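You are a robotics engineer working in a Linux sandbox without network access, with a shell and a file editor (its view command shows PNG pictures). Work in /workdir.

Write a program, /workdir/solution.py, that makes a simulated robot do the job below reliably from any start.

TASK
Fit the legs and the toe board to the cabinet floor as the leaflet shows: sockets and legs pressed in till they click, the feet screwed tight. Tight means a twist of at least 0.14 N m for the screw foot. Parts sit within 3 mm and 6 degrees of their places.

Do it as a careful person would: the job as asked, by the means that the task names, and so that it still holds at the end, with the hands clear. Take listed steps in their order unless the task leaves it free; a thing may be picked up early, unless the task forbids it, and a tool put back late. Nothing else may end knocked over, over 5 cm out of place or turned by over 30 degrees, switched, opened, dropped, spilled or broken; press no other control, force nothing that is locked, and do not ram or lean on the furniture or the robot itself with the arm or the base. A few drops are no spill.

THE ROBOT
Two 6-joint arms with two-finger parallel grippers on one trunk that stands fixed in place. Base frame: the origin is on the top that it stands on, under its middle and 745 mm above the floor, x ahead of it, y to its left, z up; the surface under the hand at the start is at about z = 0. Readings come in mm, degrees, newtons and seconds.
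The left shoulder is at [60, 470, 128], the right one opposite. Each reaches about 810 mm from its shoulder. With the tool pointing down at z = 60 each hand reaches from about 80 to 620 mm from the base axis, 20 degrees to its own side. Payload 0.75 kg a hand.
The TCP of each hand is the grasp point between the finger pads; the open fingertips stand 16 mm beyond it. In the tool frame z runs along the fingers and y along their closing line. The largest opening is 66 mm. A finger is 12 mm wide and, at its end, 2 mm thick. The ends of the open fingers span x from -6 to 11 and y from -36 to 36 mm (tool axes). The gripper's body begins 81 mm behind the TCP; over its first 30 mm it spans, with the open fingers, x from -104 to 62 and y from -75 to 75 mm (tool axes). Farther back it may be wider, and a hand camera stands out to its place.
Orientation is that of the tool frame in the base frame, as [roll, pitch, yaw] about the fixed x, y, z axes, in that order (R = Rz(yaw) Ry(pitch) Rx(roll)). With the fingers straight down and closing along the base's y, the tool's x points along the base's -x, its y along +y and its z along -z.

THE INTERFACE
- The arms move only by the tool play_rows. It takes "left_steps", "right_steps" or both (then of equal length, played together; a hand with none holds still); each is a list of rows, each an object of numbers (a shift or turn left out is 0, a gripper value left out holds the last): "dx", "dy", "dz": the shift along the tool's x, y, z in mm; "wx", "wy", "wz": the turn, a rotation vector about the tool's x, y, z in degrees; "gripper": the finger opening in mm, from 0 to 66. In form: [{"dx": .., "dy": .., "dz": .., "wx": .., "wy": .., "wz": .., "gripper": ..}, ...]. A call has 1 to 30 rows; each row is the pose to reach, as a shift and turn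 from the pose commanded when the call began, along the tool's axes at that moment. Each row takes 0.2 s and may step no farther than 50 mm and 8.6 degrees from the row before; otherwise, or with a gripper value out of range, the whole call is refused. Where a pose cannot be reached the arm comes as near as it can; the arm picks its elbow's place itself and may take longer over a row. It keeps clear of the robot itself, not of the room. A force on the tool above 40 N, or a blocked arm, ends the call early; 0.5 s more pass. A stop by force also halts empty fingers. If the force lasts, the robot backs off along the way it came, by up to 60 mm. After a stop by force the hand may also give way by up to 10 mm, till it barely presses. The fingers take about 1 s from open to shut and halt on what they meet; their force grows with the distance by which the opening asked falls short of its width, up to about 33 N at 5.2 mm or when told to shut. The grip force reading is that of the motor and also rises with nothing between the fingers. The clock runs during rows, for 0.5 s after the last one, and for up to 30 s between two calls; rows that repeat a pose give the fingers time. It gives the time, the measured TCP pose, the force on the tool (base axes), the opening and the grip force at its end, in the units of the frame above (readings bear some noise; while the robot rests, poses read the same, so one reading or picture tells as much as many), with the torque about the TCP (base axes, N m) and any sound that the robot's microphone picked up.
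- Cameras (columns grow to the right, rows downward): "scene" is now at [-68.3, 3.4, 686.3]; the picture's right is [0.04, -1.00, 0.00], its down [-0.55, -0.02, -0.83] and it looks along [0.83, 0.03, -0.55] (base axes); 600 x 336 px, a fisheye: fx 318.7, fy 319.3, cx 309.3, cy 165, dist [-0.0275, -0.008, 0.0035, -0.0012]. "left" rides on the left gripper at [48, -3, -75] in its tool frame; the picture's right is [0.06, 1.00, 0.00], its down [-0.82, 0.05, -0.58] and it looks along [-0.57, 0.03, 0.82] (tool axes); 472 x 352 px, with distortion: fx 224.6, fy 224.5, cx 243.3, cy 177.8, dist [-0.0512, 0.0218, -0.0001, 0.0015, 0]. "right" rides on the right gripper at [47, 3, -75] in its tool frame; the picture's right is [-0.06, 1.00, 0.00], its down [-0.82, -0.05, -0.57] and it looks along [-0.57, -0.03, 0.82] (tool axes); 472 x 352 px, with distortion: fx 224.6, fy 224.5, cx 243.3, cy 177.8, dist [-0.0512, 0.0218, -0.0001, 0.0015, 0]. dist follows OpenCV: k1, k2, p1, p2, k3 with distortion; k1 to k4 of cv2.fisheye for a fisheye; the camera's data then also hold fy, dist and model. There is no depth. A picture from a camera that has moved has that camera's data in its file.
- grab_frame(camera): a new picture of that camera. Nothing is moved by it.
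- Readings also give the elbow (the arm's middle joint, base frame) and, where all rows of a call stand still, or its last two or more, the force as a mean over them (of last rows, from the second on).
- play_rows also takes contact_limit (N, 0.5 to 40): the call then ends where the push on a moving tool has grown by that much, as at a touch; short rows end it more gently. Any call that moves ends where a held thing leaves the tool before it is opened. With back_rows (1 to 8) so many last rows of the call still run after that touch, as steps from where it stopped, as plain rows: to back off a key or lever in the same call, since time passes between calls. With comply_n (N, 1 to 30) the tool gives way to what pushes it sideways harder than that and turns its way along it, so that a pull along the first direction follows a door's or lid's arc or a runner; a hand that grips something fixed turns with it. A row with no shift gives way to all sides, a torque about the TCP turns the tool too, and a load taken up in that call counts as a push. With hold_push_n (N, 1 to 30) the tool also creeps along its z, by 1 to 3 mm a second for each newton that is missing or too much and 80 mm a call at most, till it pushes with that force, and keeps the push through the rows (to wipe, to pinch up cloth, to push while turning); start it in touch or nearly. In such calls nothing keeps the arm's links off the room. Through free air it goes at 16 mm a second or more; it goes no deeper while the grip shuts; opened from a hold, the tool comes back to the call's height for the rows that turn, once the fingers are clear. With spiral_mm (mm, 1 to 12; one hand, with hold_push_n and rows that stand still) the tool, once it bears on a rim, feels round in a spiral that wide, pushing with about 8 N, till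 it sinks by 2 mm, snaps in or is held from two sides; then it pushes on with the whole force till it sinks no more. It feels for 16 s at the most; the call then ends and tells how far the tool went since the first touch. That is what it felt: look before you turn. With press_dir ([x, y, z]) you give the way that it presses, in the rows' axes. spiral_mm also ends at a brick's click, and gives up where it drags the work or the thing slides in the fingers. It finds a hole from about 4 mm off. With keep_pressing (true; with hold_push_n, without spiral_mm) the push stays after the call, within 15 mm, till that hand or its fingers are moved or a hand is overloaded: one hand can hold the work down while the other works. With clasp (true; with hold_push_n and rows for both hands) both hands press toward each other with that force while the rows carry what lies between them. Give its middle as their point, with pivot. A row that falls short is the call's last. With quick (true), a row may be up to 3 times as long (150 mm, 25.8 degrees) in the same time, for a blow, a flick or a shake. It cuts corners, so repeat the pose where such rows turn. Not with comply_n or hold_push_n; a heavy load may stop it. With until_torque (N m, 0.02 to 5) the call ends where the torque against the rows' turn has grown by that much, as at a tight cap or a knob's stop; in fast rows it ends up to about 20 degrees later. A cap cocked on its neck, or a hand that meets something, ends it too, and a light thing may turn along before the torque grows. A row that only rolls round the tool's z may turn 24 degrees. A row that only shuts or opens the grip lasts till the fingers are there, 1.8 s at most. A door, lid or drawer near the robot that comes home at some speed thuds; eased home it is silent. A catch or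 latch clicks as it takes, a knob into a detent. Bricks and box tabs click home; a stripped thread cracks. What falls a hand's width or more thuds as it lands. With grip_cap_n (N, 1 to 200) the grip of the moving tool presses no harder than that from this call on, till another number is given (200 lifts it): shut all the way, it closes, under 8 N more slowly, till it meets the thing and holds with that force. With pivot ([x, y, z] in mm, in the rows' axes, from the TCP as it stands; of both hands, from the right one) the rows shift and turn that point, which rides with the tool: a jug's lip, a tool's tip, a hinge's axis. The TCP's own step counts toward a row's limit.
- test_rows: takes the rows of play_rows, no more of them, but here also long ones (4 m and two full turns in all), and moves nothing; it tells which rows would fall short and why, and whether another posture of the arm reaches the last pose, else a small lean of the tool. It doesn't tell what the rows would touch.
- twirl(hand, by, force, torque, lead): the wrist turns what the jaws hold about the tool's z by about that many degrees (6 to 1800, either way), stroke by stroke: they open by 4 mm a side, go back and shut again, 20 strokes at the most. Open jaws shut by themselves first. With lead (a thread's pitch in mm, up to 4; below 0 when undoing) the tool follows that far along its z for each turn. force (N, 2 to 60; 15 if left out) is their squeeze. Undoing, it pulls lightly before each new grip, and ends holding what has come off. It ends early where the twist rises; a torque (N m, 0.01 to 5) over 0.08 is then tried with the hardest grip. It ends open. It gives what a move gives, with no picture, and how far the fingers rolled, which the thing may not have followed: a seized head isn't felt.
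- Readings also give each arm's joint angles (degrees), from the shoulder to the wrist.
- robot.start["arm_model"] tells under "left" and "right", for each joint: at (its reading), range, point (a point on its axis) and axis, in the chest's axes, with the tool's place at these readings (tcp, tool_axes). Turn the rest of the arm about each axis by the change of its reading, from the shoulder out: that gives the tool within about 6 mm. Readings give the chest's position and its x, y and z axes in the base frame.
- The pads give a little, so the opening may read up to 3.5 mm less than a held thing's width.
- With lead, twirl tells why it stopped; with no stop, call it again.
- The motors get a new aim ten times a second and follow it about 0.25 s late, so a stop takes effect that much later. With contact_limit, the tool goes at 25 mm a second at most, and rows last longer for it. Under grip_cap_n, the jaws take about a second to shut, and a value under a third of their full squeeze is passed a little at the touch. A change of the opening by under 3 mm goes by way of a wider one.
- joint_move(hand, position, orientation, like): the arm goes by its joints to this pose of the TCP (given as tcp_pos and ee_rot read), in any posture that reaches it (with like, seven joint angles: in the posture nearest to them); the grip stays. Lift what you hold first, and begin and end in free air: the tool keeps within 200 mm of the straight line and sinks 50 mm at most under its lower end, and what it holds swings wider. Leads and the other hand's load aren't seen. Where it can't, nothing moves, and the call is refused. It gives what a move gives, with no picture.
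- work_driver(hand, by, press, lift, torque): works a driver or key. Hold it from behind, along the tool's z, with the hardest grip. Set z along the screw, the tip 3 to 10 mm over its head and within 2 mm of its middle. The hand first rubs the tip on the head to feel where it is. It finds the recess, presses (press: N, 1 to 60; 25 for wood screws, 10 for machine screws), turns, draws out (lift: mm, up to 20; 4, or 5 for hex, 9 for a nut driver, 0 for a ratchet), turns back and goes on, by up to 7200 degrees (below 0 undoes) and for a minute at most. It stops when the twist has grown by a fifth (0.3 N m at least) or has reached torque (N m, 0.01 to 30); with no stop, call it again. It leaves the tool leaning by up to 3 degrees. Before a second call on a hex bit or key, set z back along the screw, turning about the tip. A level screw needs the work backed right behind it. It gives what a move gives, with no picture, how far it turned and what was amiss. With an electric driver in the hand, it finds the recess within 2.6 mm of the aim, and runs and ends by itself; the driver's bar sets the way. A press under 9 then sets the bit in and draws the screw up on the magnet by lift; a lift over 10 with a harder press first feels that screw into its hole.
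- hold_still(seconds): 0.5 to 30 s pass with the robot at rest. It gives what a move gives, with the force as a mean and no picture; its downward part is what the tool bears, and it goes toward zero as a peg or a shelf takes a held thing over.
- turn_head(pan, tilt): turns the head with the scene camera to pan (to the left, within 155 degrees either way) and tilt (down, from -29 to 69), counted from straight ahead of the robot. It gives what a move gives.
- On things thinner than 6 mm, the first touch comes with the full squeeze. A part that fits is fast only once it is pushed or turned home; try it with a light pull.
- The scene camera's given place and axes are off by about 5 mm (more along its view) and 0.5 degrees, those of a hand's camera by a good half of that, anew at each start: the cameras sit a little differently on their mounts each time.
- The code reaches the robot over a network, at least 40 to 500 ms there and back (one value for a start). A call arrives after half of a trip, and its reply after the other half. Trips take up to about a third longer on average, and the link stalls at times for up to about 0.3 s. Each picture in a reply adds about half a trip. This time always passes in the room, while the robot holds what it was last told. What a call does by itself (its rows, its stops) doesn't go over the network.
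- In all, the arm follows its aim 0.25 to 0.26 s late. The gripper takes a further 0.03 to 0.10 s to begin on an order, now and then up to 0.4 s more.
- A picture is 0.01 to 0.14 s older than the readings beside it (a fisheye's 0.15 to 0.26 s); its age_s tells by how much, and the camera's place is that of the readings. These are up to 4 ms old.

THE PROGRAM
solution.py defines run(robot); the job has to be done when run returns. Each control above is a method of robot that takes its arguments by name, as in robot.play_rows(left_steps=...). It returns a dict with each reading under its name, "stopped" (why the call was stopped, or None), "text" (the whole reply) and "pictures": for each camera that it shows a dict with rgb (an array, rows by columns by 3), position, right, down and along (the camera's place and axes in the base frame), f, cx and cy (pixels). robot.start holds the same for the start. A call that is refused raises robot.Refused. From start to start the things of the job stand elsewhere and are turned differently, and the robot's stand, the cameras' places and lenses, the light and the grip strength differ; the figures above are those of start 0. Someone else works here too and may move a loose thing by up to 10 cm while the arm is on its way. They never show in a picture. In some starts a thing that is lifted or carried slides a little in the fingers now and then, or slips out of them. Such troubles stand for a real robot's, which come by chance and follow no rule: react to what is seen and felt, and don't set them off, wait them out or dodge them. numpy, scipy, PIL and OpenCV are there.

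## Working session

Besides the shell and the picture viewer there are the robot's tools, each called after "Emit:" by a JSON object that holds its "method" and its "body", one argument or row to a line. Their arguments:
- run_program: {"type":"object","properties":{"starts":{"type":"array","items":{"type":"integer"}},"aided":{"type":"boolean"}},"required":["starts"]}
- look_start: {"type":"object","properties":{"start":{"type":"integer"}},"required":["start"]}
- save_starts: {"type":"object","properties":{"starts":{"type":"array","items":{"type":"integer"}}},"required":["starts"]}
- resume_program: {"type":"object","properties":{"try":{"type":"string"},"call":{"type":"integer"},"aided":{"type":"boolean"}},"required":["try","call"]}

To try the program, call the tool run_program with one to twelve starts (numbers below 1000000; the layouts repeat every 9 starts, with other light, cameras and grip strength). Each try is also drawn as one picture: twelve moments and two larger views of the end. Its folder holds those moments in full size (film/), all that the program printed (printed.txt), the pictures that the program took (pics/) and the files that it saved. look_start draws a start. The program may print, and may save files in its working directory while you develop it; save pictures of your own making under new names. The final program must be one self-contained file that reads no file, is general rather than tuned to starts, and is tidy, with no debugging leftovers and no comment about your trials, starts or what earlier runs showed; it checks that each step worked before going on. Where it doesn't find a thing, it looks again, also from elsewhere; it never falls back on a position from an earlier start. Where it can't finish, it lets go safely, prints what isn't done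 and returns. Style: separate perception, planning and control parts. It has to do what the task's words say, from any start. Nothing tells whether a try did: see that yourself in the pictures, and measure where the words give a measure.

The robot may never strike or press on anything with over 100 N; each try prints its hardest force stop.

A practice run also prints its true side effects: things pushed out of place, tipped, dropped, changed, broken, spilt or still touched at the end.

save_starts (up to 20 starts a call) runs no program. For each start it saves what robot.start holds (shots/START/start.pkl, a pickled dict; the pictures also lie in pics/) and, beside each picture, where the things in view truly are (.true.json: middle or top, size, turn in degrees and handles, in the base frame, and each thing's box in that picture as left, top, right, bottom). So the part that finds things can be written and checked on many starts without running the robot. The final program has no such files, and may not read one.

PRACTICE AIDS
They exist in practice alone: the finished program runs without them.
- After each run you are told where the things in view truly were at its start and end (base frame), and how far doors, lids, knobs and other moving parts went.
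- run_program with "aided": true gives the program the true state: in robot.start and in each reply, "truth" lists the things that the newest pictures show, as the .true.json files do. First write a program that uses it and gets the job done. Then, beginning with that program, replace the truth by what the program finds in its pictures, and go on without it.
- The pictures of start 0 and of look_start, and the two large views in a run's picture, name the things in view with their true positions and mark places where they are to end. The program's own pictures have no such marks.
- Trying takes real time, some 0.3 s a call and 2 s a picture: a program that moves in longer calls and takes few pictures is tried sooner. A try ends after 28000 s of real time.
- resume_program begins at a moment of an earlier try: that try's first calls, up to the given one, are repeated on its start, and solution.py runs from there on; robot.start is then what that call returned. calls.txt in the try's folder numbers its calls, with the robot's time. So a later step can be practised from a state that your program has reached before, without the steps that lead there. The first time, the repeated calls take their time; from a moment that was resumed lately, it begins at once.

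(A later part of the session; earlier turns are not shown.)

Emit:
{"method": "run_program", "body": {
  "starts": [756,757,758,759,760,761,762,763,764,765,766,767],
  "aided": true
}}

```text
start 756: the program ran to its end; ended at 1502 s after 681 calls; force stops 0; side effects: legs foot0 is still touched; picture: runs/022_start756/film.png
truly, at the start (base frame, mm): toe clip middle [439.0, -150.0, 31.0], turned 90.0 degrees; toe clip middle [439.0, -235.0, 31.0], turned 90.0 degrees; short toe board middle [520.0, 435.0, 52.0], turned 180.0 degrees; leg socket middle [635.0, -150.0, 33.0], turned 90.0 degrees; cabinet leg middle [637.0, 280.0, 46.0], turned 90.0 degrees; screw foot middle [637.0, 358.0, 32.0], turned 90.0 degrees; leg socket middle [550.0, -150.0, 33.0], turned 90.0 degrees; cabinet leg middle [559.0, 280.0, 46.0], turned 90.0 degrees; screw foot middle [559.0, 358.0, 32.0], turned 90.0 degrees; leg socket middle [635.0, -235.0, 33.0], turned 90.0 degrees; cabinet leg middle [481.0, 280.0, 46.0], turned 90.0 degrees; screw foot middle [481.0, 358.0, 32.0], turned 90.0 degrees; leg socket middle [550.0, -235.0, 33.0], turned 90.0 degrees; cabinet leg middle [403.0, 280.0, 46.0], turned 90.0 degrees; screw foot middle [403.0, 358.0, 32.0], turned 90.0 degrees; legs leaflet middle [174.0, 25.0, 133.0], turned 90.0 degrees
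truly, at the end (base frame, mm): toe clip middle [439.0, -150.0, 31.0], turned 90.0 degrees; toe clip middle [439.0, -235.0, 31.0], turned 90.0 degrees; short toe board middle [520.0, 435.0, 52.0], turned 180.0 degrees; leg socket middle [635.0, -150.0, 33.0], turned 90.0 degrees; cabinet leg middle [602.0, 178.0, 70.0], turned 132.0 degrees; screw foot middle [599.0, 181.0, 103.0], turned 96.0 degrees; leg socket middle [550.0, -150.0, 33.0], turned 90.0 degrees; cabinet leg middle [559.0, 280.0, 46.0], turned 90.0 degrees; screw foot middle [559.0, 358.0, 32.0], turned 90.0 degrees; leg socket middle [604.0, -34.0, 38.0], turned -129.0 degrees; cabinet leg middle [604.0, -34.0, 69.0], turned 65.0 degrees; screw foot middle [481.0, 358.0, 32.0], turned 90.0 degrees; leg socket middle [604.0, 176.0, 38.0], turned 82.0 degrees; cabinet leg middle [403.0, 280.0, 46.0], turned 90.0 degrees; screw foot middle [604.0, -34.0, 103.0], turned 124.0 degrees; cabinet floor panel middle [519.0, 71.0, 21.0], turned 90.0 degrees
margin A 3 -2 True
trouble: the foot is not felt to be tight
trouble: the foot is not felt to be tight
trouble: the foot is not felt to be tight
time up
cpu 32 time 1501.4 calls 681

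start 757: the program ran to its end; ended at 1279 s after 629 calls; force stops 0; side effects: none; picture: runs/022_start757/film.png
truly, at the start (base frame, mm): toe clip middle [439.0, -150.0, 31.0], turned 90.0 degrees; toe clip middle [439.0, -235.0, 31.0], turned 90.0 degrees; short toe board middle [520.0, 435.0, 52.0], turned -180.0 degrees; leg socket middle [635.0, -150.0, 33.0], turned 90.0 degrees; cabinet leg middle [637.0, 280.0, 46.0], turned 90.0 degrees; screw foot middle [637.0, 358.0, 32.0], turned 90.0 degrees; leg socket middle [550.0, -150.0, 33.0], turned 90.0 degrees; cabinet leg middle [559.0, 280.0, 46.0], turned 90.0 degrees; screw foot middle [559.0, 358.0, 32.0], turned 90.0 degrees; leg socket middle [635.0, -235.0, 33.0], turned 90.0 degrees; cabinet leg middle [481.0, 280.0, 46.0], turned 90.0 degrees; screw foot middle [481.0, 358.0, 32.0], turned 90.0 degrees; leg socket middle [550.0, -235.0, 33.0], turned 90.0 degrees; cabinet leg middle [403.0, 280.0, 46.0], turned 90.0 degrees; screw foot middle [403.0, 358.0, 32.0], turned 90.0 degrees
truly, at the end (base frame, mm): toe clip middle [439.0, -150.0, 31.0], turned 90.0 degrees; toe clip middle [439.0, -235.0, 31.0], turned 90.0 degrees; short toe board middle [520.0, 435.0, 52.0], turned 180.0 degrees; leg socket middle [604.0, -34.0, 38.0], turned 144.0 degrees; cabinet leg middle [604.0, 177.0, 70.0], turned 137.0 degrees; screw foot middle [603.0, 178.0, 104.0], turned 92.0 degrees; leg socket middle [604.0, 176.0, 38.0], turned 13.0 degrees; cabinet leg middle [603.0, -35.0, 68.0], turned 24.0 degrees; screw foot middle [559.0, 358.0, 32.0], turned 90.0 degrees; leg socket middle [635.0, -235.0, 33.0], turned 90.0 degrees; cabinet leg middle [481.0, 280.0, 46.0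], turned 90.0 degrees; screw foot middle [481.0, 358.0, 32.0], turned 90.0 degrees; leg socket middle [550.0, -235.0, 33.0], turned 90.0 degrees; cabinet leg middle [403.0, 280.0, 46.0], turned 90.0 degrees; screw foot middle [603.0, -35.0, 102.0], turned 95.0 degrees; cabinet floor panel middle [519.0, 71.0, 21.0], turned 90.0 degrees
margin E 3 -3 True
trouble: the foot is not felt to be tight
trouble: the foot is not felt to be tight
margin A 2 -9 False
cpu 29 time 1278.8 calls 629

start 758: the program ran to its end; ended at 1100 s after 469 calls; force stops 0; side effects: none; picture: runs/022_start758/film.png
truly, at the start (base frame, mm): toe clip middle [439.0, -150.0, 31.0], turned 90.0 degrees; toe clip middle [439.0, -235.0, 31.0], turned 90.0 degrees; short toe board middle [520.0, 435.0, 52.0], turned -180.0 degrees; leg socket middle [635.0, -150.0, 33.0], turned 90.0 degrees; cabinet leg middle [637.0, 280.0, 46.0], turned 90.0 degrees; screw foot middle [637.0, 358.0, 32.0], turned 90.0 degrees; leg socket middle [550.0, -150.0, 33.0], turned 90.0 degrees; cabinet leg middle [559.0, 280.0, 46.0], turned 90.0 degrees; screw foot middle [559.0, 358.0, 32.0], turned 90.0 degrees; leg socket middle [635.0, -235.0, 33.0], turned 90.0 degrees; cabinet leg middle [481.0, 280.0, 46.0], turned 90.0 degrees; screw foot middle [481.0, 358.0, 32.0], turned 90.0 degrees; leg socket middle [550.0, -235.0, 33.0], turned 90.0 degrees; cabinet leg middle [403.0, 280.0, 46.0], turned 90.0 degrees; screw foot middle [403.0, 358.0, 32.0], turned 90.0 degrees; legs leaflet middle [177.0, 20.0, 133.0], turned 89.0 degrees
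truly, at the end (base frame, mm): toe clip middle [439.0, -150.0, 31.0], turned 90.0 degrees; toe clip middle [439.0, -235.0, 31.0], turned 90.0 degrees; short toe board middle [520.0, 435.0, 52.0], turned -180.0 degrees; leg socket middle [603.0, 177.0, 39.0], turned 5.0 degrees; cabinet leg middle [474.0, -34.0, 68.0], turned 39.0 degrees; screw foot middle [474.0, -34.0, 102.0], turned 10.0 degrees; leg socket middle [474.0, -34.0, 38.0], turned 144.0 degrees; cabinet leg middle [559.0, 280.0, 46.0], turned 90.0 degrees; screw foot middle [601.0, 179.0, 104.0], turned -90.0 degrees; leg socket middle [635.0, -235.0, 33.0], turned 90.0 degrees; cabinet leg middle [602.0, 178.0, 70.0], turned -36.0 degrees; screw foot middle [481.0, 358.0, 32.0], turned 90.0 degrees; leg socket middle [550.0, -235.0, 33.0], turned 90.0 degrees; cabinet leg middle [403.0, 280.0, 46.0], turned 90.0 degrees; screw foot middle [403.0, 358.0, 32.0], turned 90.0 degrees; cabinet floor panel middle [519.0, 71.0, 21.0], turned 90.0 degrees
margin A 1 -3 True
margin E 2 -9 False
cpu 24 time 1099.5 calls 469

start 759: the program ran to its end; ended at 784 s after 369 calls; force stops 0; side effects: none; picture: runs/022_start759/film.png
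truly, at the start (base frame, mm): toe clip middle [439.0, -150.0, 31.0], turned 90.0 degrees; toe clip middle [439.0, -235.0, 31.0], turned 90.0 degrees; short toe board middle [520.0, 435.0, 52.0], turned 180.0 degrees; leg socket middle [635.0, -150.0, 33.0], turned 90.0 degrees; cabinet leg middle [637.0, 280.0, 46.0], turned 90.0 degrees; screw foot middle [637.0, 358.0, 32.0], turned 90.0 degrees; leg socket middle [550.0, -150.0, 33.0], turned 90.0 degrees; cabinet leg middle [559.0, 280.0, 46.0], turned 90.0 degrees; screw foot middle [559.0, 358.0, 32.0], turned 90.0 degrees; leg socket middle [635.0, -235.0, 33.0], turned 90.0 degrees; cabinet leg middle [481.0, 280.0, 46.0], turned 90.0 degrees; screw foot middle [481.0, 358.0, 32.0], turned 90.0 degrees; leg socket middle [550.0, -235.0, 33.0], turned 90.0 degrees; cabinet leg middle [403.0, 280.0, 46.0], turned 90.0 degrees; screw foot middle [403.0, 358.0, 32.0], turned 90.0 degrees; legs leaflet middle [176.0, -11.0, 133.0], turned 89.0 degrees
truly, at the end (base frame, mm): toe clip middle [439.0, -150.0, 31.0], turned 90.0 degrees; toe clip middle [439.0, -235.0, 31.0], turned 90.0 degrees; short toe board middle [520.0, 435.0, 52.0], turned 180.0 degrees; leg socket middle [605.0, 175.0, 37.0], turned -93.0 degrees; cabinet leg middle [474.0, -35.0, 68.0], turned 109.0 degrees; screw foot middle [474.0, -35.0, 102.0], turned 79.0 degrees; leg socket middle [474.0, -35.0, 38.0], turned 172.0 degrees; cabinet leg middle [559.0, 280.0, 46.0], turned 90.0 degrees; screw foot middle [605.0, 175.0, 103.0], turned -164.0 degrees; leg socket middle [635.0, -235.0, 33.0], turned 90.0 degrees; cabinet leg middle [605.0, 175.0, 69.0], turned -114.0 degrees; screw foot middle [481.0, 358.0, 32.0], turned 90.0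 degrees; leg socket middle [550.0, -235.0, 33.0], turned 90.0 degrees; cabinet leg middle [403.0, 280.0, 46.0], turned 90.0 degrees; screw foot middle [403.0, 358.0, 32.0], turned 90.0 degrees; cabinet floor panel middle [519.0, 70.0, 21.0], turned 90.0 degrees
margin E 1 -3 True
margin A 2 2 True
cpu 22 time 784.0 calls 369

start 760: the program ran to its end; ended at 836 s after 388 calls; force stops 0; side effects: none; picture: runs/022_start760/film.png
truly, at the start (base frame, mm): toe clip middle [439.0, -150.0, 31.0], turned 90.0 degrees; toe clip middle [439.0, -235.0, 31.0], turned 90.0 degrees; short toe board middle [520.0, 435.0, 52.0], turned 180.0 degrees; leg socket middle [635.0, -150.0, 33.0], turned 90.0 degrees; cabinet leg middle [637.0, 280.0, 46.0], turned 90.0 degrees; screw foot middle [637.0, 358.0, 32.0], turned 90.0 degrees; leg socket middle [550.0, -150.0, 33.0], turned 90.0 degrees; cabinet leg middle [559.0, 280.0, 46.0], turned 90.0 degrees; screw foot middle [559.0, 358.0, 32.0], turned 90.0 degrees; leg socket middle [635.0, -235.0, 33.0], turned 90.0 degrees; cabinet leg middle [481.0, 280.0, 46.0], turned 90.0 degrees; screw foot middle [481.0, 358.0, 32.0], turned 90.0 degrees; leg socket middle [550.0, -235.0, 33.0], turned 90.0 degrees; cabinet leg middle [403.0, 280.0, 46.0], turned 90.0 degrees; screw foot middle [403.0, 358.0, 32.0], turned 90.0 degrees
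truly, at the end (base frame, mm): toe clip middle [439.0, -150.0, 31.0], turned 90.0 degrees; toe clip middle [439.0, -235.0, 31.0], turned 90.0 degrees; short toe board middle [520.0, 435.0, 52.0], turned 180.0 degrees; leg socket middle [604.0, -35.0, 38.0], turned -100.0 degrees; cabinet leg middle [474.0, -35.0, 69.0], turned 121.0 degrees; screw foot middle [474.0, -35.0, 103.0], turned 77.0 degrees; leg socket middle [474.0, -35.0, 38.0], turned -142.0 degrees; cabinet leg middle [604.0, -35.0, 69.0], turned 70.0 degrees; screw foot middle [559.0, 358.0, 32.0], turned 90.0 degrees; leg socket middle [635.0, -235.0, 33.0], turned 90.0 degrees; cabinet leg middle [481.0, 280.0, 46.0], turned 90.0 degrees; screw foot middle [481.0, 358.0, 32.0], turned 90.0 degrees; leg socket middle [550.0, -235.0, 33.0], turned 90.0 degrees; cabinet leg middle [403.0, 280.0, 46.0], turned 90.0 degrees; screw foot middle [604.0, -35.0, 103.0], turned 104.0 degrees; cabinet floor panel middle [520.0, 70.0, 21.0], turned 90.0 degrees
margin A 3 -2 True
margin E 1 -3 True
cpu 22 time 835.8 calls 388

start 761: the program ran to its end; ended at 1007 s after 468 calls; force stops 0; side effects: none; picture: runs/022_start761/film.png
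truly, at the start (base frame, mm): toe clip middle [439.0, -150.0, 31.0], turned 90.0 degrees; toe clip middle [439.0, -235.0, 31.0], turned 90.0 degrees; short toe board middle [520.0, 435.0, 52.0], turned 180.0 degrees; leg socket middle [635.0, -150.0, 33.0], turned 90.0 degrees; cabinet leg middle [637.0, 280.0, 46.0], turned 90.0 degrees; screw foot middle [637.0, 358.0, 32.0], turned 90.0 degrees; leg socket middle [550.0, -150.0, 33.0], turned 90.0 degrees; cabinet leg middle [559.0, 280.0, 46.0], turned 90.0 degrees; screw foot middle [559.0, 358.0, 32.0], turned 90.0 degrees; leg socket middle [635.0, -235.0, 33.0], turned 90.0 degrees; cabinet leg middle [481.0, 280.0, 46.0], turned 90.0 degrees; screw foot middle [481.0, 358.0, 32.0], turned 90.0 degrees; leg socket middle [550.0, -235.0, 33.0], turned 90.0 degrees; cabinet leg middle [403.0, 280.0, 46.0], turned 90.0 degrees; screw foot middle [403.0, 358.0, 32.0], turned 90.0 degrees; legs leaflet middle [170.0, 123.0, 133.0], turned 93.0 degrees
truly, at the end (base frame, mm): toe clip middle [439.0, -150.0, 31.0], turned 90.0 degrees; toe clip middle [439.0, -235.0, 31.0], turned 90.0 degrees; short toe board middle [520.0, 435.0, 52.0], turned 180.0 degrees; leg socket middle [635.0, -150.0, 33.0], turned 90.0 degrees; cabinet leg middle [604.0, -36.0, 69.0], turned -166.0 degrees; screw foot middle [474.0, -35.0, 103.0], turned 16.0 degrees; leg socket middle [550.0, -150.0, 33.0], turned 90.0 degrees; cabinet leg middle [474.0, -35.0, 69.0], turned 16.0 degrees; screw foot middle [559.0, 358.0, 32.0], turned 90.0 degrees; leg socket middle [604.0, -36.0, 38.0], turned -169.0 degrees; cabinet leg middle [481.0, 280.0, 46.0], turned 90.0 degrees; screw foot middle [481.0, 358.0, 32.0], turned 90.0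 degrees; leg socket middle [474.0, -35.0, 38.0], turned 139.0 degrees; cabinet leg middle [403.0, 280.0, 46.0], turned 90.0 degrees; screw foot middle [604.0, -36.0, 103.0], turned 81.0 degrees; cabinet floor panel middle [520.0, 70.0, 21.0], turned 90.0 degrees
margin E 3 -3 True
margin A 1 -6 True
cpu 24 time 1007.2 calls 468

start 762: the program ran to its end; ended at 947 s after 450 calls; force stops 0; side effects: none; picture: runs/022_start762/film.png
truly, at the start (base frame, mm): toe clip middle [439.0, -150.0, 31.0], turned 90.0 degrees; toe clip middle [439.0, -235.0, 31.0], turned 90.0 degrees; short toe board middle [520.0, 435.0, 52.0], turned -180.0 degrees; leg socket middle [635.0, -150.0, 33.0], turned 90.0 degrees; cabinet leg middle [637.0, 280.0, 46.0], turned 90.0 degrees; screw foot middle [637.0, 358.0, 32.0], turned 90.0 degrees; leg socket middle [550.0, -150.0, 33.0], turned 90.0 degrees; cabinet leg middle [559.0, 280.0, 46.0], turned 90.0 degrees; screw foot middle [559.0, 358.0, 32.0], turned 90.0 degrees; leg socket middle [635.0, -235.0, 33.0], turned 90.0 degrees; cabinet leg middle [481.0, 280.0, 46.0], turned 90.0 degrees; screw foot middle [481.0, 358.0, 32.0], turned 90.0 degrees; leg socket middle [550.0, -235.0, 33.0], turned 90.0 degrees; cabinet leg middle [403.0, 280.0, 46.0], turned 90.0 degrees; screw foot middle [403.0, 358.0, 32.0], turned 90.0 degrees
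truly, at the end (base frame, mm): toe clip middle [439.0, -150.0, 31.0], turned 90.0 degrees; toe clip middle [439.0, -235.0, 31.0], turned 90.0 degrees; short toe board middle [520.0, 435.0, 52.0], turned 180.0 degrees; leg socket middle [635.0, -150.0, 33.0], turned 90.0 degrees; cabinet leg middle [637.0, 280.0, 46.0], turned 90.0 degrees; screw foot middle [604.0, 176.0, 103.0], turned 136.0 degrees; leg socket middle [550.0, -150.0, 33.0], turned 90.0 degrees; cabinet leg middle [559.0, 280.0, 46.0], turned 90.0 degrees; screw foot middle [473.0, 177.0, 103.0], turned 73.0 degrees; leg socket middle [604.0, 176.0, 38.0], turned -57.0 degrees; cabinet leg middle [604.0, 176.0, 69.0], turned -179.0 degrees; screw foot middle [481.0, 358.0, 32.0], turned 90.0 degrees; leg socket middle [474.0, 176.0, 38.0], turned 105.0 degrees; cabinet leg middle [474.0, 177.0, 70.0], turned 117.0 degrees; screw foot middle [403.0, 358.0, 32.0], turned 90.0 degrees; cabinet floor panel middle [519.0, 71.0, 21.0], turned 90.0 degrees
margin A 2 -5 True
margin E 0 -8 True
cpu 26 time 947.0 calls 450

start 763: the program ran to its end; ended at 893 s after 422 calls; force stops 0; side effects: none; picture: runs/022_start763/film.png
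truly, at the start (base frame, mm): toe clip middle [439.0, -150.0, 31.0], turned 90.0 degrees; toe clip middle [439.0, -235.0, 31.0], turned 90.0 degrees; short toe board middle [520.0, 435.0, 52.0], turned 180.0 degrees; leg socket middle [635.0, -150.0, 33.0], turned 90.0 degrees; cabinet leg middle [637.0, 280.0, 46.0], turned 90.0 degrees; screw foot middle [637.0, 358.0, 32.0], turned 90.0 degrees; leg socket middle [550.0, -150.0, 33.0], turned 90.0 degrees; cabinet leg middle [559.0, 280.0, 46.0], turned 90.0 degrees; screw foot middle [559.0, 358.0, 32.0], turned 90.0 degrees; leg socket middle [635.0, -235.0, 33.0], turned 90.0 degrees; cabinet leg middle [481.0, 280.0, 46.0], turned 90.0 degrees; screw foot middle [481.0, 358.0, 32.0], turned 90.0 degrees; leg socket middle [550.0, -235.0, 33.0], turned 90.0 degrees; cabinet leg middle [403.0, 280.0, 46.0], turned 90.0 degrees; screw foot middle [403.0, 358.0, 32.0], turned 90.0 degrees; legs leaflet middle [173.0, 137.0, 133.0], turned 91.0 degrees
truly, at the end (base frame, mm): toe clip middle [439.0, -150.0, 31.0], turned 90.0 degrees; toe clip middle [439.0, -235.0, 31.0], turned 90.0 degrees; short toe board middle [520.0, 435.0, 52.0], turned 180.0 degrees; leg socket middle [635.0, -150.0, 33.0], turned 90.0 degrees; cabinet leg middle [637.0, 280.0, 46.0], turned 90.0 degrees; screw foot middle [604.0, 176.0, 103.0], turned 28.0 degrees; leg socket middle [474.0, 175.0, 38.0], turned -177.0 degrees; screw foot middle [559.0, 358.0, 32.0], turned 90.0 degrees; leg socket middle [635.0, -235.0, 33.0], turned 90.0 degrees; cabinet leg middle [474.0, 175.0, 69.0], turned 94.0 degrees; screw foot middle [474.0, 175.0, 103.0], turned 8.0 degrees; leg socket middle [604.0, 175.0, 38.0], turned 168.0 degrees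; cabinet leg middle [403.0, 280.0, 46.0], turned 90.0 degrees; screw foot middle [403.0, 358.0, 32.0], turned 90.0 degrees; cabinet floor panel middle [519.0, 70.0, 21.0], turned 90.0 degrees; legs jig board middle [520.0, 70.0, 21.0], turned 90.0 degrees
margin E 2 -4 True
margin A 0 -6 True
cpu 24 time 893.1 calls 422

start 764: the program ran to its end; ended at 932 s after 439 calls; force stops 0; side effects: none; picture: runs/022_start764/film.png
truly, at the start (base frame, mm): toe clip middle [439.0, -150.0, 31.0], turned 90.0 degrees; toe clip middle [439.0, -235.0, 31.0], turned 90.0 degrees; short toe board middle [520.0, 435.0, 52.0], turned 180.0 degrees; leg socket middle [635.0, -150.0, 33.0], turned 90.0 degrees; cabinet leg middle [637.0, 280.0, 46.0], turned 90.0 degrees; screw foot middle [637.0, 358.0, 32.0], turned 90.0 degrees; leg socket middle [550.0, -150.0, 33.0], turned 90.0 degrees; cabinet leg middle [559.0, 280.0, 46.0], turned 90.0 degrees; screw foot middle [559.0, 358.0, 32.0], turned 90.0 degrees; leg socket middle [635.0, -235.0, 33.0], turned 90.0 degrees; cabinet leg middle [481.0, 280.0, 46.0], turned 90.0 degrees; screw foot middle [481.0, 358.0, 32.0], turned 90.0 degrees; leg socket middle [550.0, -235.0, 33.0], turned 90.0 degrees; cabinet leg middle [403.0, 280.0, 46.0], turned 90.0 degrees; screw foot middle [403.0, 358.0, 32.0], turned 90.0 degrees
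truly, at the end (base frame, mm): toe clip middle [439.0, -150.0, 31.0], turned 90.0 degrees; toe clip middle [439.0, -235.0, 31.0], turned 90.0 degrees; short toe board middle [520.0, 435.0, 52.0], turned 180.0 degrees; leg socket middle [604.0, -34.0, 38.0], turned -112.0 degrees; cabinet leg middle [637.0, 280.0, 46.0], turned 90.0 degrees; screw foot middle [604.0, 176.0, 103.0], turned 26.0 degrees; leg socket middle [550.0, -150.0, 33.0], turned 90.0 degrees; cabinet leg middle [604.0, 176.0, 69.0], turned 57.0 degrees; screw foot middle [559.0, 358.0, 32.0], turned 90.0 degrees; leg socket middle [604.0, 176.0, 38.0], turned 165.0 degrees; cabinet leg middle [481.0, 280.0, 46.0], turned 90.0 degrees; screw foot middle [481.0, 358.0, 32.0], turned 90.0 degrees; leg socket middle [550.0, -235.0, 33.0], turned 90.0 degrees; cabinet leg middle [604.0, -35.0, 68.0], turned 83.0 degrees; screw foot middle [604.0, -35.0, 102.0], turned 26.0 degrees; cabinet floor panel middle [519.0, 71.0, 21.0], turned 90.0 degrees
margin A 3 -2 True
margin E 2 -4 True
cpu 24 time 931.8 calls 439

start 765: the program ran to its end; ended at 908 s after 457 calls; force stops 0; side effects: none; picture: runs/022_start765/film.png
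truly, at the start (base frame, mm): toe clip middle [439.0, -150.0, 31.0], turned 90.0 degrees; toe clip middle [439.0, -235.0, 31.0], turned 90.0 degrees; short toe board middle [520.0, 435.0, 52.0], turned 180.0 degrees; leg socket middle [635.0, -150.0, 33.0], turned 90.0 degrees; cabinet leg middle [637.0, 280.0, 46.0], turned 90.0 degrees; screw foot middle [637.0, 358.0, 32.0], turned 90.0 degrees; leg socket middle [550.0, -150.0, 33.0], turned 90.0 degrees; cabinet leg middle [559.0, 280.0, 46.0], turned 90.0 degrees; screw foot middle [559.0, 358.0, 32.0], turned 90.0 degrees; leg socket middle [635.0, -235.0, 33.0], turned 90.0 degrees; cabinet leg middle [481.0, 280.0, 46.0], turned 90.0 degrees; screw foot middle [481.0, 358.0, 32.0], turned 90.0 degrees; leg socket middle [550.0, -235.0, 33.0], turned 90.0 degrees; cabinet leg middle [403.0, 280.0, 46.0], turned 90.0 degrees; screw foot middle [403.0, 358.0, 32.0], turned 90.0 degrees; legs leaflet middle [174.0, 25.0, 133.0], turned 90.0 degrees
truly, at the end (base frame, mm): toe clip middle [439.0, -150.0, 31.0], turned 90.0 degrees; toe clip middle [439.0, -235.0, 31.0], turned 90.0 degrees; short toe board middle [520.0, 435.0, 52.0], turned 180.0 degrees; leg socket middle [635.0, -150.0, 33.0], turned 90.0 degrees; cabinet leg middle [637.0, 280.0, 46.0], turned 90.0 degrees; screw foot middle [605.0, 175.0, 102.0], turned -157.0 degrees; leg socket middle [605.0, 175.0, 38.0], turned -55.0 degrees; cabinet leg middle [604.0, -35.0, 69.0], turned 16.0 degrees; screw foot middle [559.0, 358.0, 32.0], turned 90.0 degrees; leg socket middle [604.0, -35.0, 38.0], turned 163.0 degrees; cabinet leg middle [605.0, 175.0, 68.0], turned -102.0 degrees; screw foot middle [481.0, 358.0, 32.0], turned 90.0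 degrees; leg socket middle [550.0, -235.0, 33.0], turned 90.0 degrees; cabinet leg middle [403.0, 280.0, 46.0], turned 90.0 degrees; screw foot middle [604.0, -35.0, 103.0], turned 76.0 degrees; cabinet floor panel middle [519.0, 70.0, 21.0], turned 90.0 degrees
margin E 3 -3 True
margin A 2 5 True
cpu 24 time 907.5 calls 457

start 766: the program ran to its end; ended at 947 s after 442 calls; force stops 0; side effects: none; picture: runs/022_start766/film.png
truly, at the start (base frame, mm): toe clip middle [439.0, -150.0, 31.0], turned 90.0 degrees; toe clip middle [439.0, -235.0, 31.0], turned 90.0 degrees; short toe board middle [520.0, 435.0, 52.0], turned -180.0 degrees; leg socket middle [635.0, -150.0, 33.0], turned 90.0 degrees; cabinet leg middle [637.0, 280.0, 46.0], turned 90.0 degrees; screw foot middle [637.0, 358.0, 32.0], turned 90.0 degrees; leg socket middle [550.0, -150.0, 33.0], turned 90.0 degrees; cabinet leg middle [559.0, 280.0, 46.0], turned 90.0 degrees; screw foot middle [559.0, 358.0, 32.0], turned 90.0 degrees; leg socket middle [635.0, -235.0, 33.0], turned 90.0 degrees; cabinet leg middle [481.0, 280.0, 46.0], turned 90.0 degrees; screw foot middle [481.0, 358.0, 32.0], turned 90.0 degrees; leg socket middle [550.0, -235.0, 33.0], turned 90.0 degrees; cabinet leg middle [403.0, 280.0, 46.0], turned 90.0 degrees; screw foot middle [403.0, 358.0, 32.0], turned 90.0 degrees; legs leaflet middle [176.0, 58.0, 133.0], turned 93.0 degrees
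truly, at the end (base frame, mm): toe clip middle [439.0, -150.0, 31.0], turned 90.0 degrees; toe clip middle [439.0, -235.0, 31.0], turned 90.0 degrees; short toe board middle [520.0, 435.0, 52.0], turned 180.0 degrees; leg socket middle [474.0, 175.0, 38.0], turned -95.0 degrees; cabinet leg middle [474.0, -34.0, 68.0], turned 2.0 degrees; screw foot middle [474.0, -34.0, 102.0], turned -42.0 degrees; leg socket middle [474.0, -35.0, 38.0], turned 67.0 degrees; cabinet leg middle [559.0, 280.0, 46.0], turned 90.0 degrees; screw foot middle [559.0, 358.0, 32.0], turned 90.0 degrees; leg socket middle [635.0, -235.0, 33.0], turned 90.0 degrees; cabinet leg middle [474.0, 175.0, 70.0], turned -153.0 degrees; screw foot middle [474.0, 176.0, 103.0], turned 152.0 degrees; leg socket middle [550.0, -235.0, 33.0], turned 90.0 degrees; cabinet leg middle [403.0, 280.0, 46.0], turned 90.0 degrees; screw foot middle [403.0, 358.0, 32.0], turned 90.0 degrees; cabinet floor panel middle [519.0, 70.0, 21.0], turned 90.0 degrees
margin A 1 7 True
margin E 0 -7 True
cpu 25 time 946.7 calls 442

start 767: the program ran to its end; ended at 998 s after 447 calls; force stops 0; side effects: none; picture: runs/022_start767/film.png
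truly, at the start (base frame, mm): toe clip middle [439.0, -150.0, 31.0], turned 90.0 degrees; toe clip middle [439.0, -235.0, 31.0], turned 90.0 degrees; short toe board middle [520.0, 435.0, 52.0], turned 180.0 degrees; leg socket middle [635.0, -150.0, 33.0], turned 90.0 degrees; cabinet leg middle [637.0, 280.0, 46.0], turned 90.0 degrees; screw foot middle [637.0, 358.0, 32.0], turned 90.0 degrees; leg socket middle [550.0, -150.0, 33.0], turned 90.0 degrees; cabinet leg middle [559.0, 280.0, 46.0], turned 90.0 degrees; screw foot middle [559.0, 358.0, 32.0], turned 90.0 degrees; leg socket middle [635.0, -235.0, 33.0], turned 90.0 degrees; cabinet leg middle [481.0, 280.0, 46.0], turned 90.0 degrees; screw foot middle [481.0, 358.0, 32.0], turned 90.0 degrees; leg socket middle [550.0, -235.0, 33.0], turned 90.0 degrees; cabinet leg middle [403.0, 280.0, 46.0], turned 90.0 degrees; screw foot middle [403.0, 358.0, 32.0], turned 90.0 degrees; legs leaflet middle [177.0, 20.0, 133.0], turned 89.0 degrees
truly, at the end (base frame, mm): toe clip middle [439.0, -150.0, 31.0], turned 90.0 degrees; toe clip middle [439.0, -235.0, 31.0], turned 90.0 degrees; short toe board middle [520.0, 435.0, 52.0], turned 180.0 degrees; leg socket middle [635.0, -150.0, 33.0], turned 90.0 degrees; cabinet leg middle [474.0, -36.0, 70.0], turned -35.0 degrees; screw foot middle [474.0, 176.0, 103.0], turned -77.0 degrees; leg socket middle [550.0, -150.0, 33.0], turned 90.0 degrees; cabinet leg middle [559.0, 280.0, 46.0], turned 90.0 degrees; screw foot middle [559.0, 358.0, 32.0], turned 90.0 degrees; leg socket middle [474.0, 175.0, 38.0], turned 79.0 degrees; cabinet leg middle [474.0, 175.0, 69.0], turned 9.0 degrees; screw foot middle [481.0, 358.0, 32.0], turned 90.0 degrees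; leg socket middle [474.0, -35.0, 38.0], turned 51.0 degrees; cabinet leg middle [403.0, 280.0, 46.0], turned 90.0 degrees; screw foot middle [473.0, -36.0, 103.0], turned -65.0 degrees; cabinet floor panel middle [519.0, 70.0, 21.0], turned 90.0 degrees
margin E 1 -7 True
margin A 0 -7 True
cpu 23 time 997.9 calls 447
```

```bash
cd /workdir; ls runs | tail -15; wc -l src/*.py; cat dev/x15.py; cat mk.sh
```

```text
021_start738
021_start739
021_start744
022_start756
022_start757
022_start758
022_start759
022_start760
022_start761
022_start762
022_start763
022_start764
022_start765
022_start766
022_start767
    95 src/a_geom.py
   188 src/b_shapes.py
   228 src/c_view.py
    96 src/d_kit.py
   253 src/e_search.py
   117 src/f_kin.py
   445 src/g_plan.py
   211 src/h_arm.py
   463 src/i_skills.py
   103 src/j_job.py
  2199 total

def margin(job, hole, design):
    w = job.worker; foot = job.scene.fitted['foot', hole]; seat = job.scene.seat('foot', hole)
    hand, tilt, start, end = job.planner.strokes(foot, seat); arm = w.use(hand)
    centre = apply(seat, (TIGHT_SEAT - 83 + 7.5) * UP); toward = math.atan2(*(centre - arm.chain.shoulder)[1::-1]); out = rot_z(toward) @ AHEAD
    at = toward - SHORT_STROKE / 2
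    arm.glide(leaning(centre, at, tilt), 6)
    if design == 'A': w.sweep(arm, centre, tilt, at, end); at = end
    arm.sounds = []; ROB[0].spy = 0
    for b in [s * v for v in range(2, 10) for s in (1, -1)]:
        if design == 'A':
            st = min(at + math.radians(60), start)
            w.sweep(arm, centre, tilt, at, st); w.grip_foot(arm, leaning(centre, st, tilt))
            arm.bear(leaning(centre + b * out, st, tilt), 22); w.sweep(arm, centre + b * out, tilt, st, at, 0.5, -22 * UP)
        else:
            st = at + SHORT_STROKE
            w.sweep(arm, centre, tilt, at, st); w.grip_foot(arm, leaning(centre, st, tilt))
            arm.q = arm.q + arm.chain.solve(leaning(centre + b * out, st, tilt)) - arm.chain.solve(leaning(centre, st, tilt))
            arm.wrench(stiff_swing(arm.chain, centre, tilt, st, at), 22)
        say('MARGIN', design, hole, b, 'Fr', round(arm.force @ out, 1), 'tw', round(arm.twist(), 2), arm.sounds)
        arm.relax(); arm.open()
        if arm.heard('pop'): break
    print('margin', design, hole, b, arm.heard('pop'))
    arm.glide(shifted(arm.T, 25 * UP), rest=2); arm.sounds = []; ROB[0].spy = 1
def main(robot):
    job = new_job(robot); robot.spy = 1; robot.limit = 1500
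    n = start_no() % 12
    job.attempt(job.prepare)
    for i, hole in enumerate([(3, 2), (1, 2), (3, 1), (2, 0), (3, 2), (1, 0)][n // 2]):
        for k in ('socket', 'leg'): job.attempt(job.fit, k, hole)
        job.attempt(job.tighten, 'foot', hole)
        job.attempt(margin, job, hole, 'AE'[(n + i) % 2])
#!/bin/sh
# usage: mk.sh extra files...
cd /workdir && cat src/*.py dev/harness.py dev/trace.py "$@" > solution.py && python3 -c "import ast;ast.parse(open('/workdir/solution.py').read())"
```

```bash
cd /workdir; cat src/j_job.py
```

```text
# ======================================================================================
# The job, in the leaflet's order
# ======================================================================================

STEPS = ([("fit", kind, hole) for kind in ("socket", "leg", "clip") for hole in PLACES[kind]]
         + [("tighten", "foot", hole) for hole in PLACES["foot"]] + [("fit", "board", 0)]
         + [("align", kind, hole) for kind in ("foot", "board") for hole in PLACES[kind]])
CORNERS = ("near left", "near right", "far left", "far right")
ATTEMPTS = 5
ALLOWED = (3.0, 6.0)  # mm and degrees that a part may be off its place
# How far off a part is left without a nudge: mm across the panel, along it and up, and degrees.
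WANTED = {"clip": (2.2, 2.2, 2.2, 2.2), "foot": (1.6, 1.6, 2.2, 6.0), "board": (2.8, 1.4, 2.0, 6.0)}


class Job:
    def __init__(self, robot):
        self.worker = Worker(robot)
        self.scene, self.planner = self.worker.scene, self.worker.planner
        self.troubled = False

    def prepare(self):
        self.worker.survey()
        for hand in ("left", "right"):
            self.worker.calibrate(hand)
        if self.scene.missing():
            self.worker.take_stock()

    def fit(self, kind, hole):
        worker, scene = self.worker, self.scene
        seat = scene.seat(kind, hole)
        for _ in range(7):
            if (kind, hole) in scene.fitted:
                return
            entered = [part for part in scene.loose() if part.kind == kind and half_in(part, seat)]
            if entered:
                worker.reseat(entered[0], seat, hole)
            else:
                for near in NEAR_HOLES if kind == "board" else ():
                    self.align("clip", near)
                move = self.planner.next_move(kind, seat)
                arm = worker.pick(move)
                if move.last:
                    worker.put_in(arm, move.target, hole)
                else:
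                    worker.put_down(arm, move.target)
        raise Trouble(f"the {kind} does not get to its place")

    def tighten(self, kind, hole):
        self.fit(kind, hole)
        self.worker.screw(self.scene.fitted[kind, hole], self.scene.seat(kind, hole))

    def align(self, kind, hole):
        """Looks at a fitted part and shifts it till it sits well."""
        part, seat = self.scene.fitted[kind, hole], self.scene.seat(kind, hole)
        for tries_left in (3, 2, 1, 0):
            self.worker.regard(part)
            off = misplacement(part, seat)
            if (off < WANTED[kind]).all():
                return
            if tries_left:
                self.worker.reseat(part, seat, hole)
        if np.linalg.norm(off[:3]) > ALLOWED[0] or off[3] > ALLOWED[1]:
            raise Trouble(f"the {kind} is {np.linalg.norm(off[:3]):.1f} mm and {off[3]:.1f} degrees off its place")

    def attempt(self, step, *arguments):
        """Does a step; after a trouble it frees the hands, takes stock and tries again. Tells whether it is done."""
        for _ in range(ATTEMPTS):
            try:
                if self.troubled:
                    self.worker.free_hands()
                    if arguments:
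                        self.worker.take_stock()
                    self.troubled = False
                step(*arguments)
                return True
            except (Trouble, np.linalg.LinAlgError) as trouble:
                print(f"trouble: {trouble}")
                self.troubled = True
        return False

    def stand_clear(self):
        for arm in self.worker.arms.values():
            self.worker.park(arm)

    def run(self, steps=STEPS):
        undone = list(steps)
        if self.attempt(self.prepare):
            for verb, kind, hole in steps:
                if self.attempt(getattr(self, verb), kind, hole):
                    undone.remove((verb, kind, hole))
                elif (kind, hole) not in self.scene.fitted:
                    break
        self.attempt(self.stand_clear)
        faults = [f"{verb} the {kind}" + (f" at the {CORNERS[hole]}" if kind != "board" else "") for verb, kind, hole in undone]
        if any(arm.popped for arm in self.worker.arms.values()):
            faults.append("a part was heard to pop out of its catch again")
        print("not done: " + "; ".join(faults) if faults else "done: sockets, legs, clips, feet and toe board are fitted")


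def run(robot):
    Job(robot).run()
```

```bash
cd /workdir; cat src/h_arm.py
```

```text
# ======================================================================================
# Control: one arm
# ======================================================================================

EMPTY = 4.0  # shut fingers that read less hold nothing


class Arm:
    """Moves an arm to true poses. aim holds the commanded joint angles, which lead the read ones (q) by sag and friction.

    load is the part in the fingers, hold its pose in the tool's frame, and spread their opening when last open.
    """

    SAG = np.radians([0.22, 0.2, 0.22, 0.9, 0.45, 5.0])  # per N m
    PLAY = np.radians([0.085, 0.115, 0.1, 0.13, 0.18, 0.08])
    PLAY_UNDER_LOAD = np.radians([0, 0.1, 0.08, 0, 0, 0])  # per N m

    def __init__(self, robot, hand):
        self.robot, self.hand = robot, hand
        self.chain = Chain(robot.start, hand)
        self.signs = np.ones(6) if hand == "left" else np.array([-1, 1, 1, -1, 1, -1])
        self.load, self.hold, self.sounds, self.popped = None, None, [], False
        self.take(robot.start)
        self.aim, self.in_step = self.q.copy(), False
        self.bias, self.heading = np.zeros((2, 6)), np.zeros(6, int)
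        self.camera = View(robot.start["pictures"][hand])
        self.read_mount = self.mount = self.camera.T = inverse(self.read_pose) @ self.camera.T
        mask_fingers(self.camera, self.mount, OPEN)
        self.seen_at, self.spread = None, OPEN

    @property
    def T(self):
        return self.chain.tool(self.q)

    def take(self, reply):
        hand = self.hand
        self.opening, self.stopped = reply[hand + "_grip_width"], reply.get("stopped")
        self.force, self.moment = np.array(reply[hand + "_wrist_force"]), np.array(reply[hand + "_moment"])
        angles = Rotation.from_euler("xyz", reply[hand + "_ee_rot"], degrees=True)
        self.read_pose = pose(reply[hand + "_tcp_pos"], angles.as_matrix())
        self.q = self.sharpened(self.signs * np.radians(reply[hand + "_joint angles"])[JOINTS], self.read_pose)
        if reply.get("heard"):
            self.sounds.append(str(reply["heard"]))
            self.popped |= self.heard("pop")
        if self.load is not None:
            self.load.T = self.T @ self.hold

    def twist(self):
        """The torque about the upright through the pads, in N m; the joints' friction is in it."""
        return (self.moment - np.cross(self.T[:3, :3] @ PAD, self.force) / 1000)[2]

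    def heard(self, *words):
        return any(word in sound for word in words for sound in self.sounds)

    def sharpened(self, q, T):
        """The rounded joint readings q, brought into line with the read pose T."""
        now, J = self.chain.jacobian(q)
        J = J * LEVER[:, None]
        return q + np.linalg.solve(J.T @ J + 900 * np.eye(6), J.T @ (gap(T, now) * LEVER))

    def lag(self, q, heading):
        """Reading minus command for joints that come to rest at q; heading is 1 for those that rose and 0 for those that fell."""
        load = self.chain.weight_torques(q)
        play = self.PLAY + self.PLAY_UNDER_LOAD * np.abs(load)
        return self.SAG * load + (1 - 2 * heading) * play + (1 - heading) * self.bias[0] + heading * self.bias[1]

    def yielding(self, q, force):
        """How much the commands must lead the readings for the tool to push with a force."""
        return self.SAG * (self.chain.jacobian(q)[1][:3].T @ force) / 1000

    def paced(self, aims):
        """The commands, with more between them wherever a row would be too long."""
        rows, waiting = [self.aim], list(aims)[::-1]
        while waiting:
            step = gap(self.chain.links(waiting[-1])[0], self.chain.links(rows[-1])[0])
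            if np.linalg.norm(step[:3]) > 46 or np.linalg.norm(step[3:]) > math.radians(8.3):
                waiting.append((rows[-1] + waiting[-1]) / 2)
            else:
                rows.append(waiting.pop())
        return rows[1:]

    def send(self, aims, grip=None):
        """Plays commanded joint angles as rows. A stop is a trouble, as is a load that is gone."""
        aims, self.spread = self.paced(aims), grip or self.spread
        for first in range(0, len(aims), 30):
            origin, rows = inverse(self.chain.links(self.aim)[0]), []
            for aim in aims[first:first + 30]:
                step = origin @ self.chain.links(aim)[0]
                values = np.r_[step[:3, 3], np.degrees(rot_log(step[:3, :3]))].round(4).tolist()
                rows.append(dict(zip(("dx", "dy", "dz", "wx", "wy", "wz"), values)))
                if grip is not None:
                    rows[-1]["gripper"] = float(grip)
            try:
                self.take(self.robot.play_rows(**{self.hand + "_steps": rows}))
            except self.robot.Refused as refusal:
                self.in_step = False
                raise Trouble(f"the {self.hand} arm refused a move: {refusal}") from None
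            self.aim = aims[first + len(rows) - 1].copy()
            if self.stopped:
                self.aim, self.in_step = self.q.copy(), False
                raise Trouble(f"the {self.hand} arm {self.stopped}")
            if self.load is not None and self.opening < EMPTY:
                raise Trouble(f"the {self.load.kind} has slipped out of the {self.hand} hand")

    def ease_to(self, aim, rows=3):
        self.send([*np.linspace(self.aim, aim, rows + 1)[1:], aim])

    def follow(self, path, grip=None, rest=1, force=None):
        """Takes the joints through the readings in path, pushing with a force. In free air it learns how they lag."""
        aims, expected = [self.aim], self.q
        for q in path:
            moving = np.abs(q - expected) > 3e-4
            self.heading = np.where(moving, q > expected, self.heading).astype(int)
            aim = q - self.lag(q, self.heading)
            aims.append(np.where(moving, aim, aims[-1]) if force is None else aim + self.yielding(q, force))
            expected = np.where(moving, q, expected)
        far = np.abs(path[-1] - self.q) > 0.02
        self.send(aims[1:] + aims[-1:] * rest, grip)
        if force is None and rest and self.in_step:
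            self.bias[self.heading, np.arange(6)] += 0.15 * far * np.clip(self.q - path[-1], -0.01, 0.01)

    def postures(self, poses):
        path = self.chain.solve(np.array(poses))
        if not np.isfinite(path).all():
            raise Trouble(f"the {self.hand} arm cannot reach {poses[-1][:3, 3].round()}")
        return path

    def line(self, start, goal, stride):
        twist = gap(goal, start)
        count = 1 + int(max(np.linalg.norm(twist[:3]), 230 * np.linalg.norm(twist[3:])) / stride)
        return list(self.postures([nudged(start, twist * (i + 1) / count) for i in range(count)]))

    def glide(self, goal, stride=10.0, rest=1):
        self.follow(self.line(self.T, goal, stride), rest=rest)

    def settle(self, goal, across, height, point=PAD, tries=4):
        """Corrects the arm till a point of the tool is near enough to where it is at the goal."""
        for _ in range(tries):
            miss = apply(goal, point) - apply(self.T, point)
            if np.hypot(*miss[:2]) < across and abs(miss[2]) < height:
                break
            if miss[2] > height:
                above = shifted(goal, 7 * UP)
                self.follow(self.line(self.T, above, 6) + self.line(above, shifted(goal, 0.5 * UP), 3))
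            else:
                miss[2] *= miss[2] < -height / 2
                J = self.chain.jacobian(self.q)[1]
                self.ease_to(self.aim + np.linalg.solve(J.T @ (J * LEVER[:, None] ** 2) + 400 * np.eye(6), J[:3].T @ miss), 1)

    def bear(self, goal, push, rows=3):
        """Commands the tool down to the goal, and beyond by as much as makes it push with so many newtons."""
        q, deeper = self.postures([goal, shifted(goal, -5 * UP)])
        self.heading = (deeper > q).astype(int)
        lag = self.lag(q, self.heading)
        lag[[0, 3, 5]] = (self.SAG * self.chain.weight_torques(q))[[0, 3, 5]]
        self.ease_to(q - lag + self.yielding(q, -push * UP), rows)

    def wrench(self, path, push):
        """Moves the joints as in path from where they are, pushing down. One that keeps still is left to its friction."""
        headings = (1 + np.sign(np.gradient(path, axis=0).round(4))) / 2
        aims = [q - self.lag(q, heading) + self.yielding(q, -push * UP) for q, heading in zip(path - path[0] + self.q, headings)]
        self.send([*np.linspace(self.aim, aims[0], 4)[1:], *aims, aims[-1]])

    def relax(self):
        """Takes all push off the tool."""
        self.ease_to(self.q - self.SAG * self.chain.weight_torques(self.q))

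    def shut(self):
        self.send([self.aim] * 2, 0)

    def open(self):
        self.load = None
        self.send([self.aim] * 2, self.spread)

    def resync(self):
        """In free air, commands the pose where the arm rests, so that the command is known again after a stop."""
        T, like = self.chain.links(self.q)[0], np.insert(np.degrees(self.q * self.signs), 2, 0.0)
        angles = Rotation.from_matrix(T[:3, :3]).as_euler("xyz", degrees=True)
        self.aim = self.q.copy()
        try:
            self.take(self.robot.joint_move(hand=self.hand, position=T[:3, 3].tolist(), orientation=angles.tolist(),
                                            like=like.tolist()))
            self.in_step = not self.stopped
        except self.robot.Refused:
            self.in_step = False

    def picture(self):
        """A picture of the hand camera, placed where the kinematics put it."""
        view = View(self.robot.grab_frame(camera=self.hand)["pictures"][self.hand])
        self.q = self.sharpened(self.q, view.T @ inverse(self.read_mount))
        view.T = self.T @ self.mount
        mask_fingers(view, self.mount, self.opening)
        return view

    def set_mount(self, mount):
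        """Takes a better mount of the camera, and keeps the camera where it was known to be."""
        tip = self.chain.ends()[1] @ self.mount @ inverse(mount)
        self.chain.errors[6:12], self.mount = gap(tip, np.eye(4)), mount

    def look(self, scene, free=(), draws=1000):
        """Fits a new picture to the landmarks and the free things. A good fit also corrects the kinematics."""
        view, T = self.picture(), self.T
        self.chain.drift(1e3 if self.seen_at is None else np.linalg.norm(gap(T, self.seen_at) * LEVER))
        self.seen_at = T
        wanted = scene.landmarks() + list(free)
        fit = Fit(view, scene.things(), self.chain.tool_cov(self.q), free, wanted, T[:3, 3]).solve(draws)
        if fit.support() > 0.4:
            self.chain.learn(self.q, view.T @ inverse(self.mount), fit.cov[:6, :6])
        return fit
```

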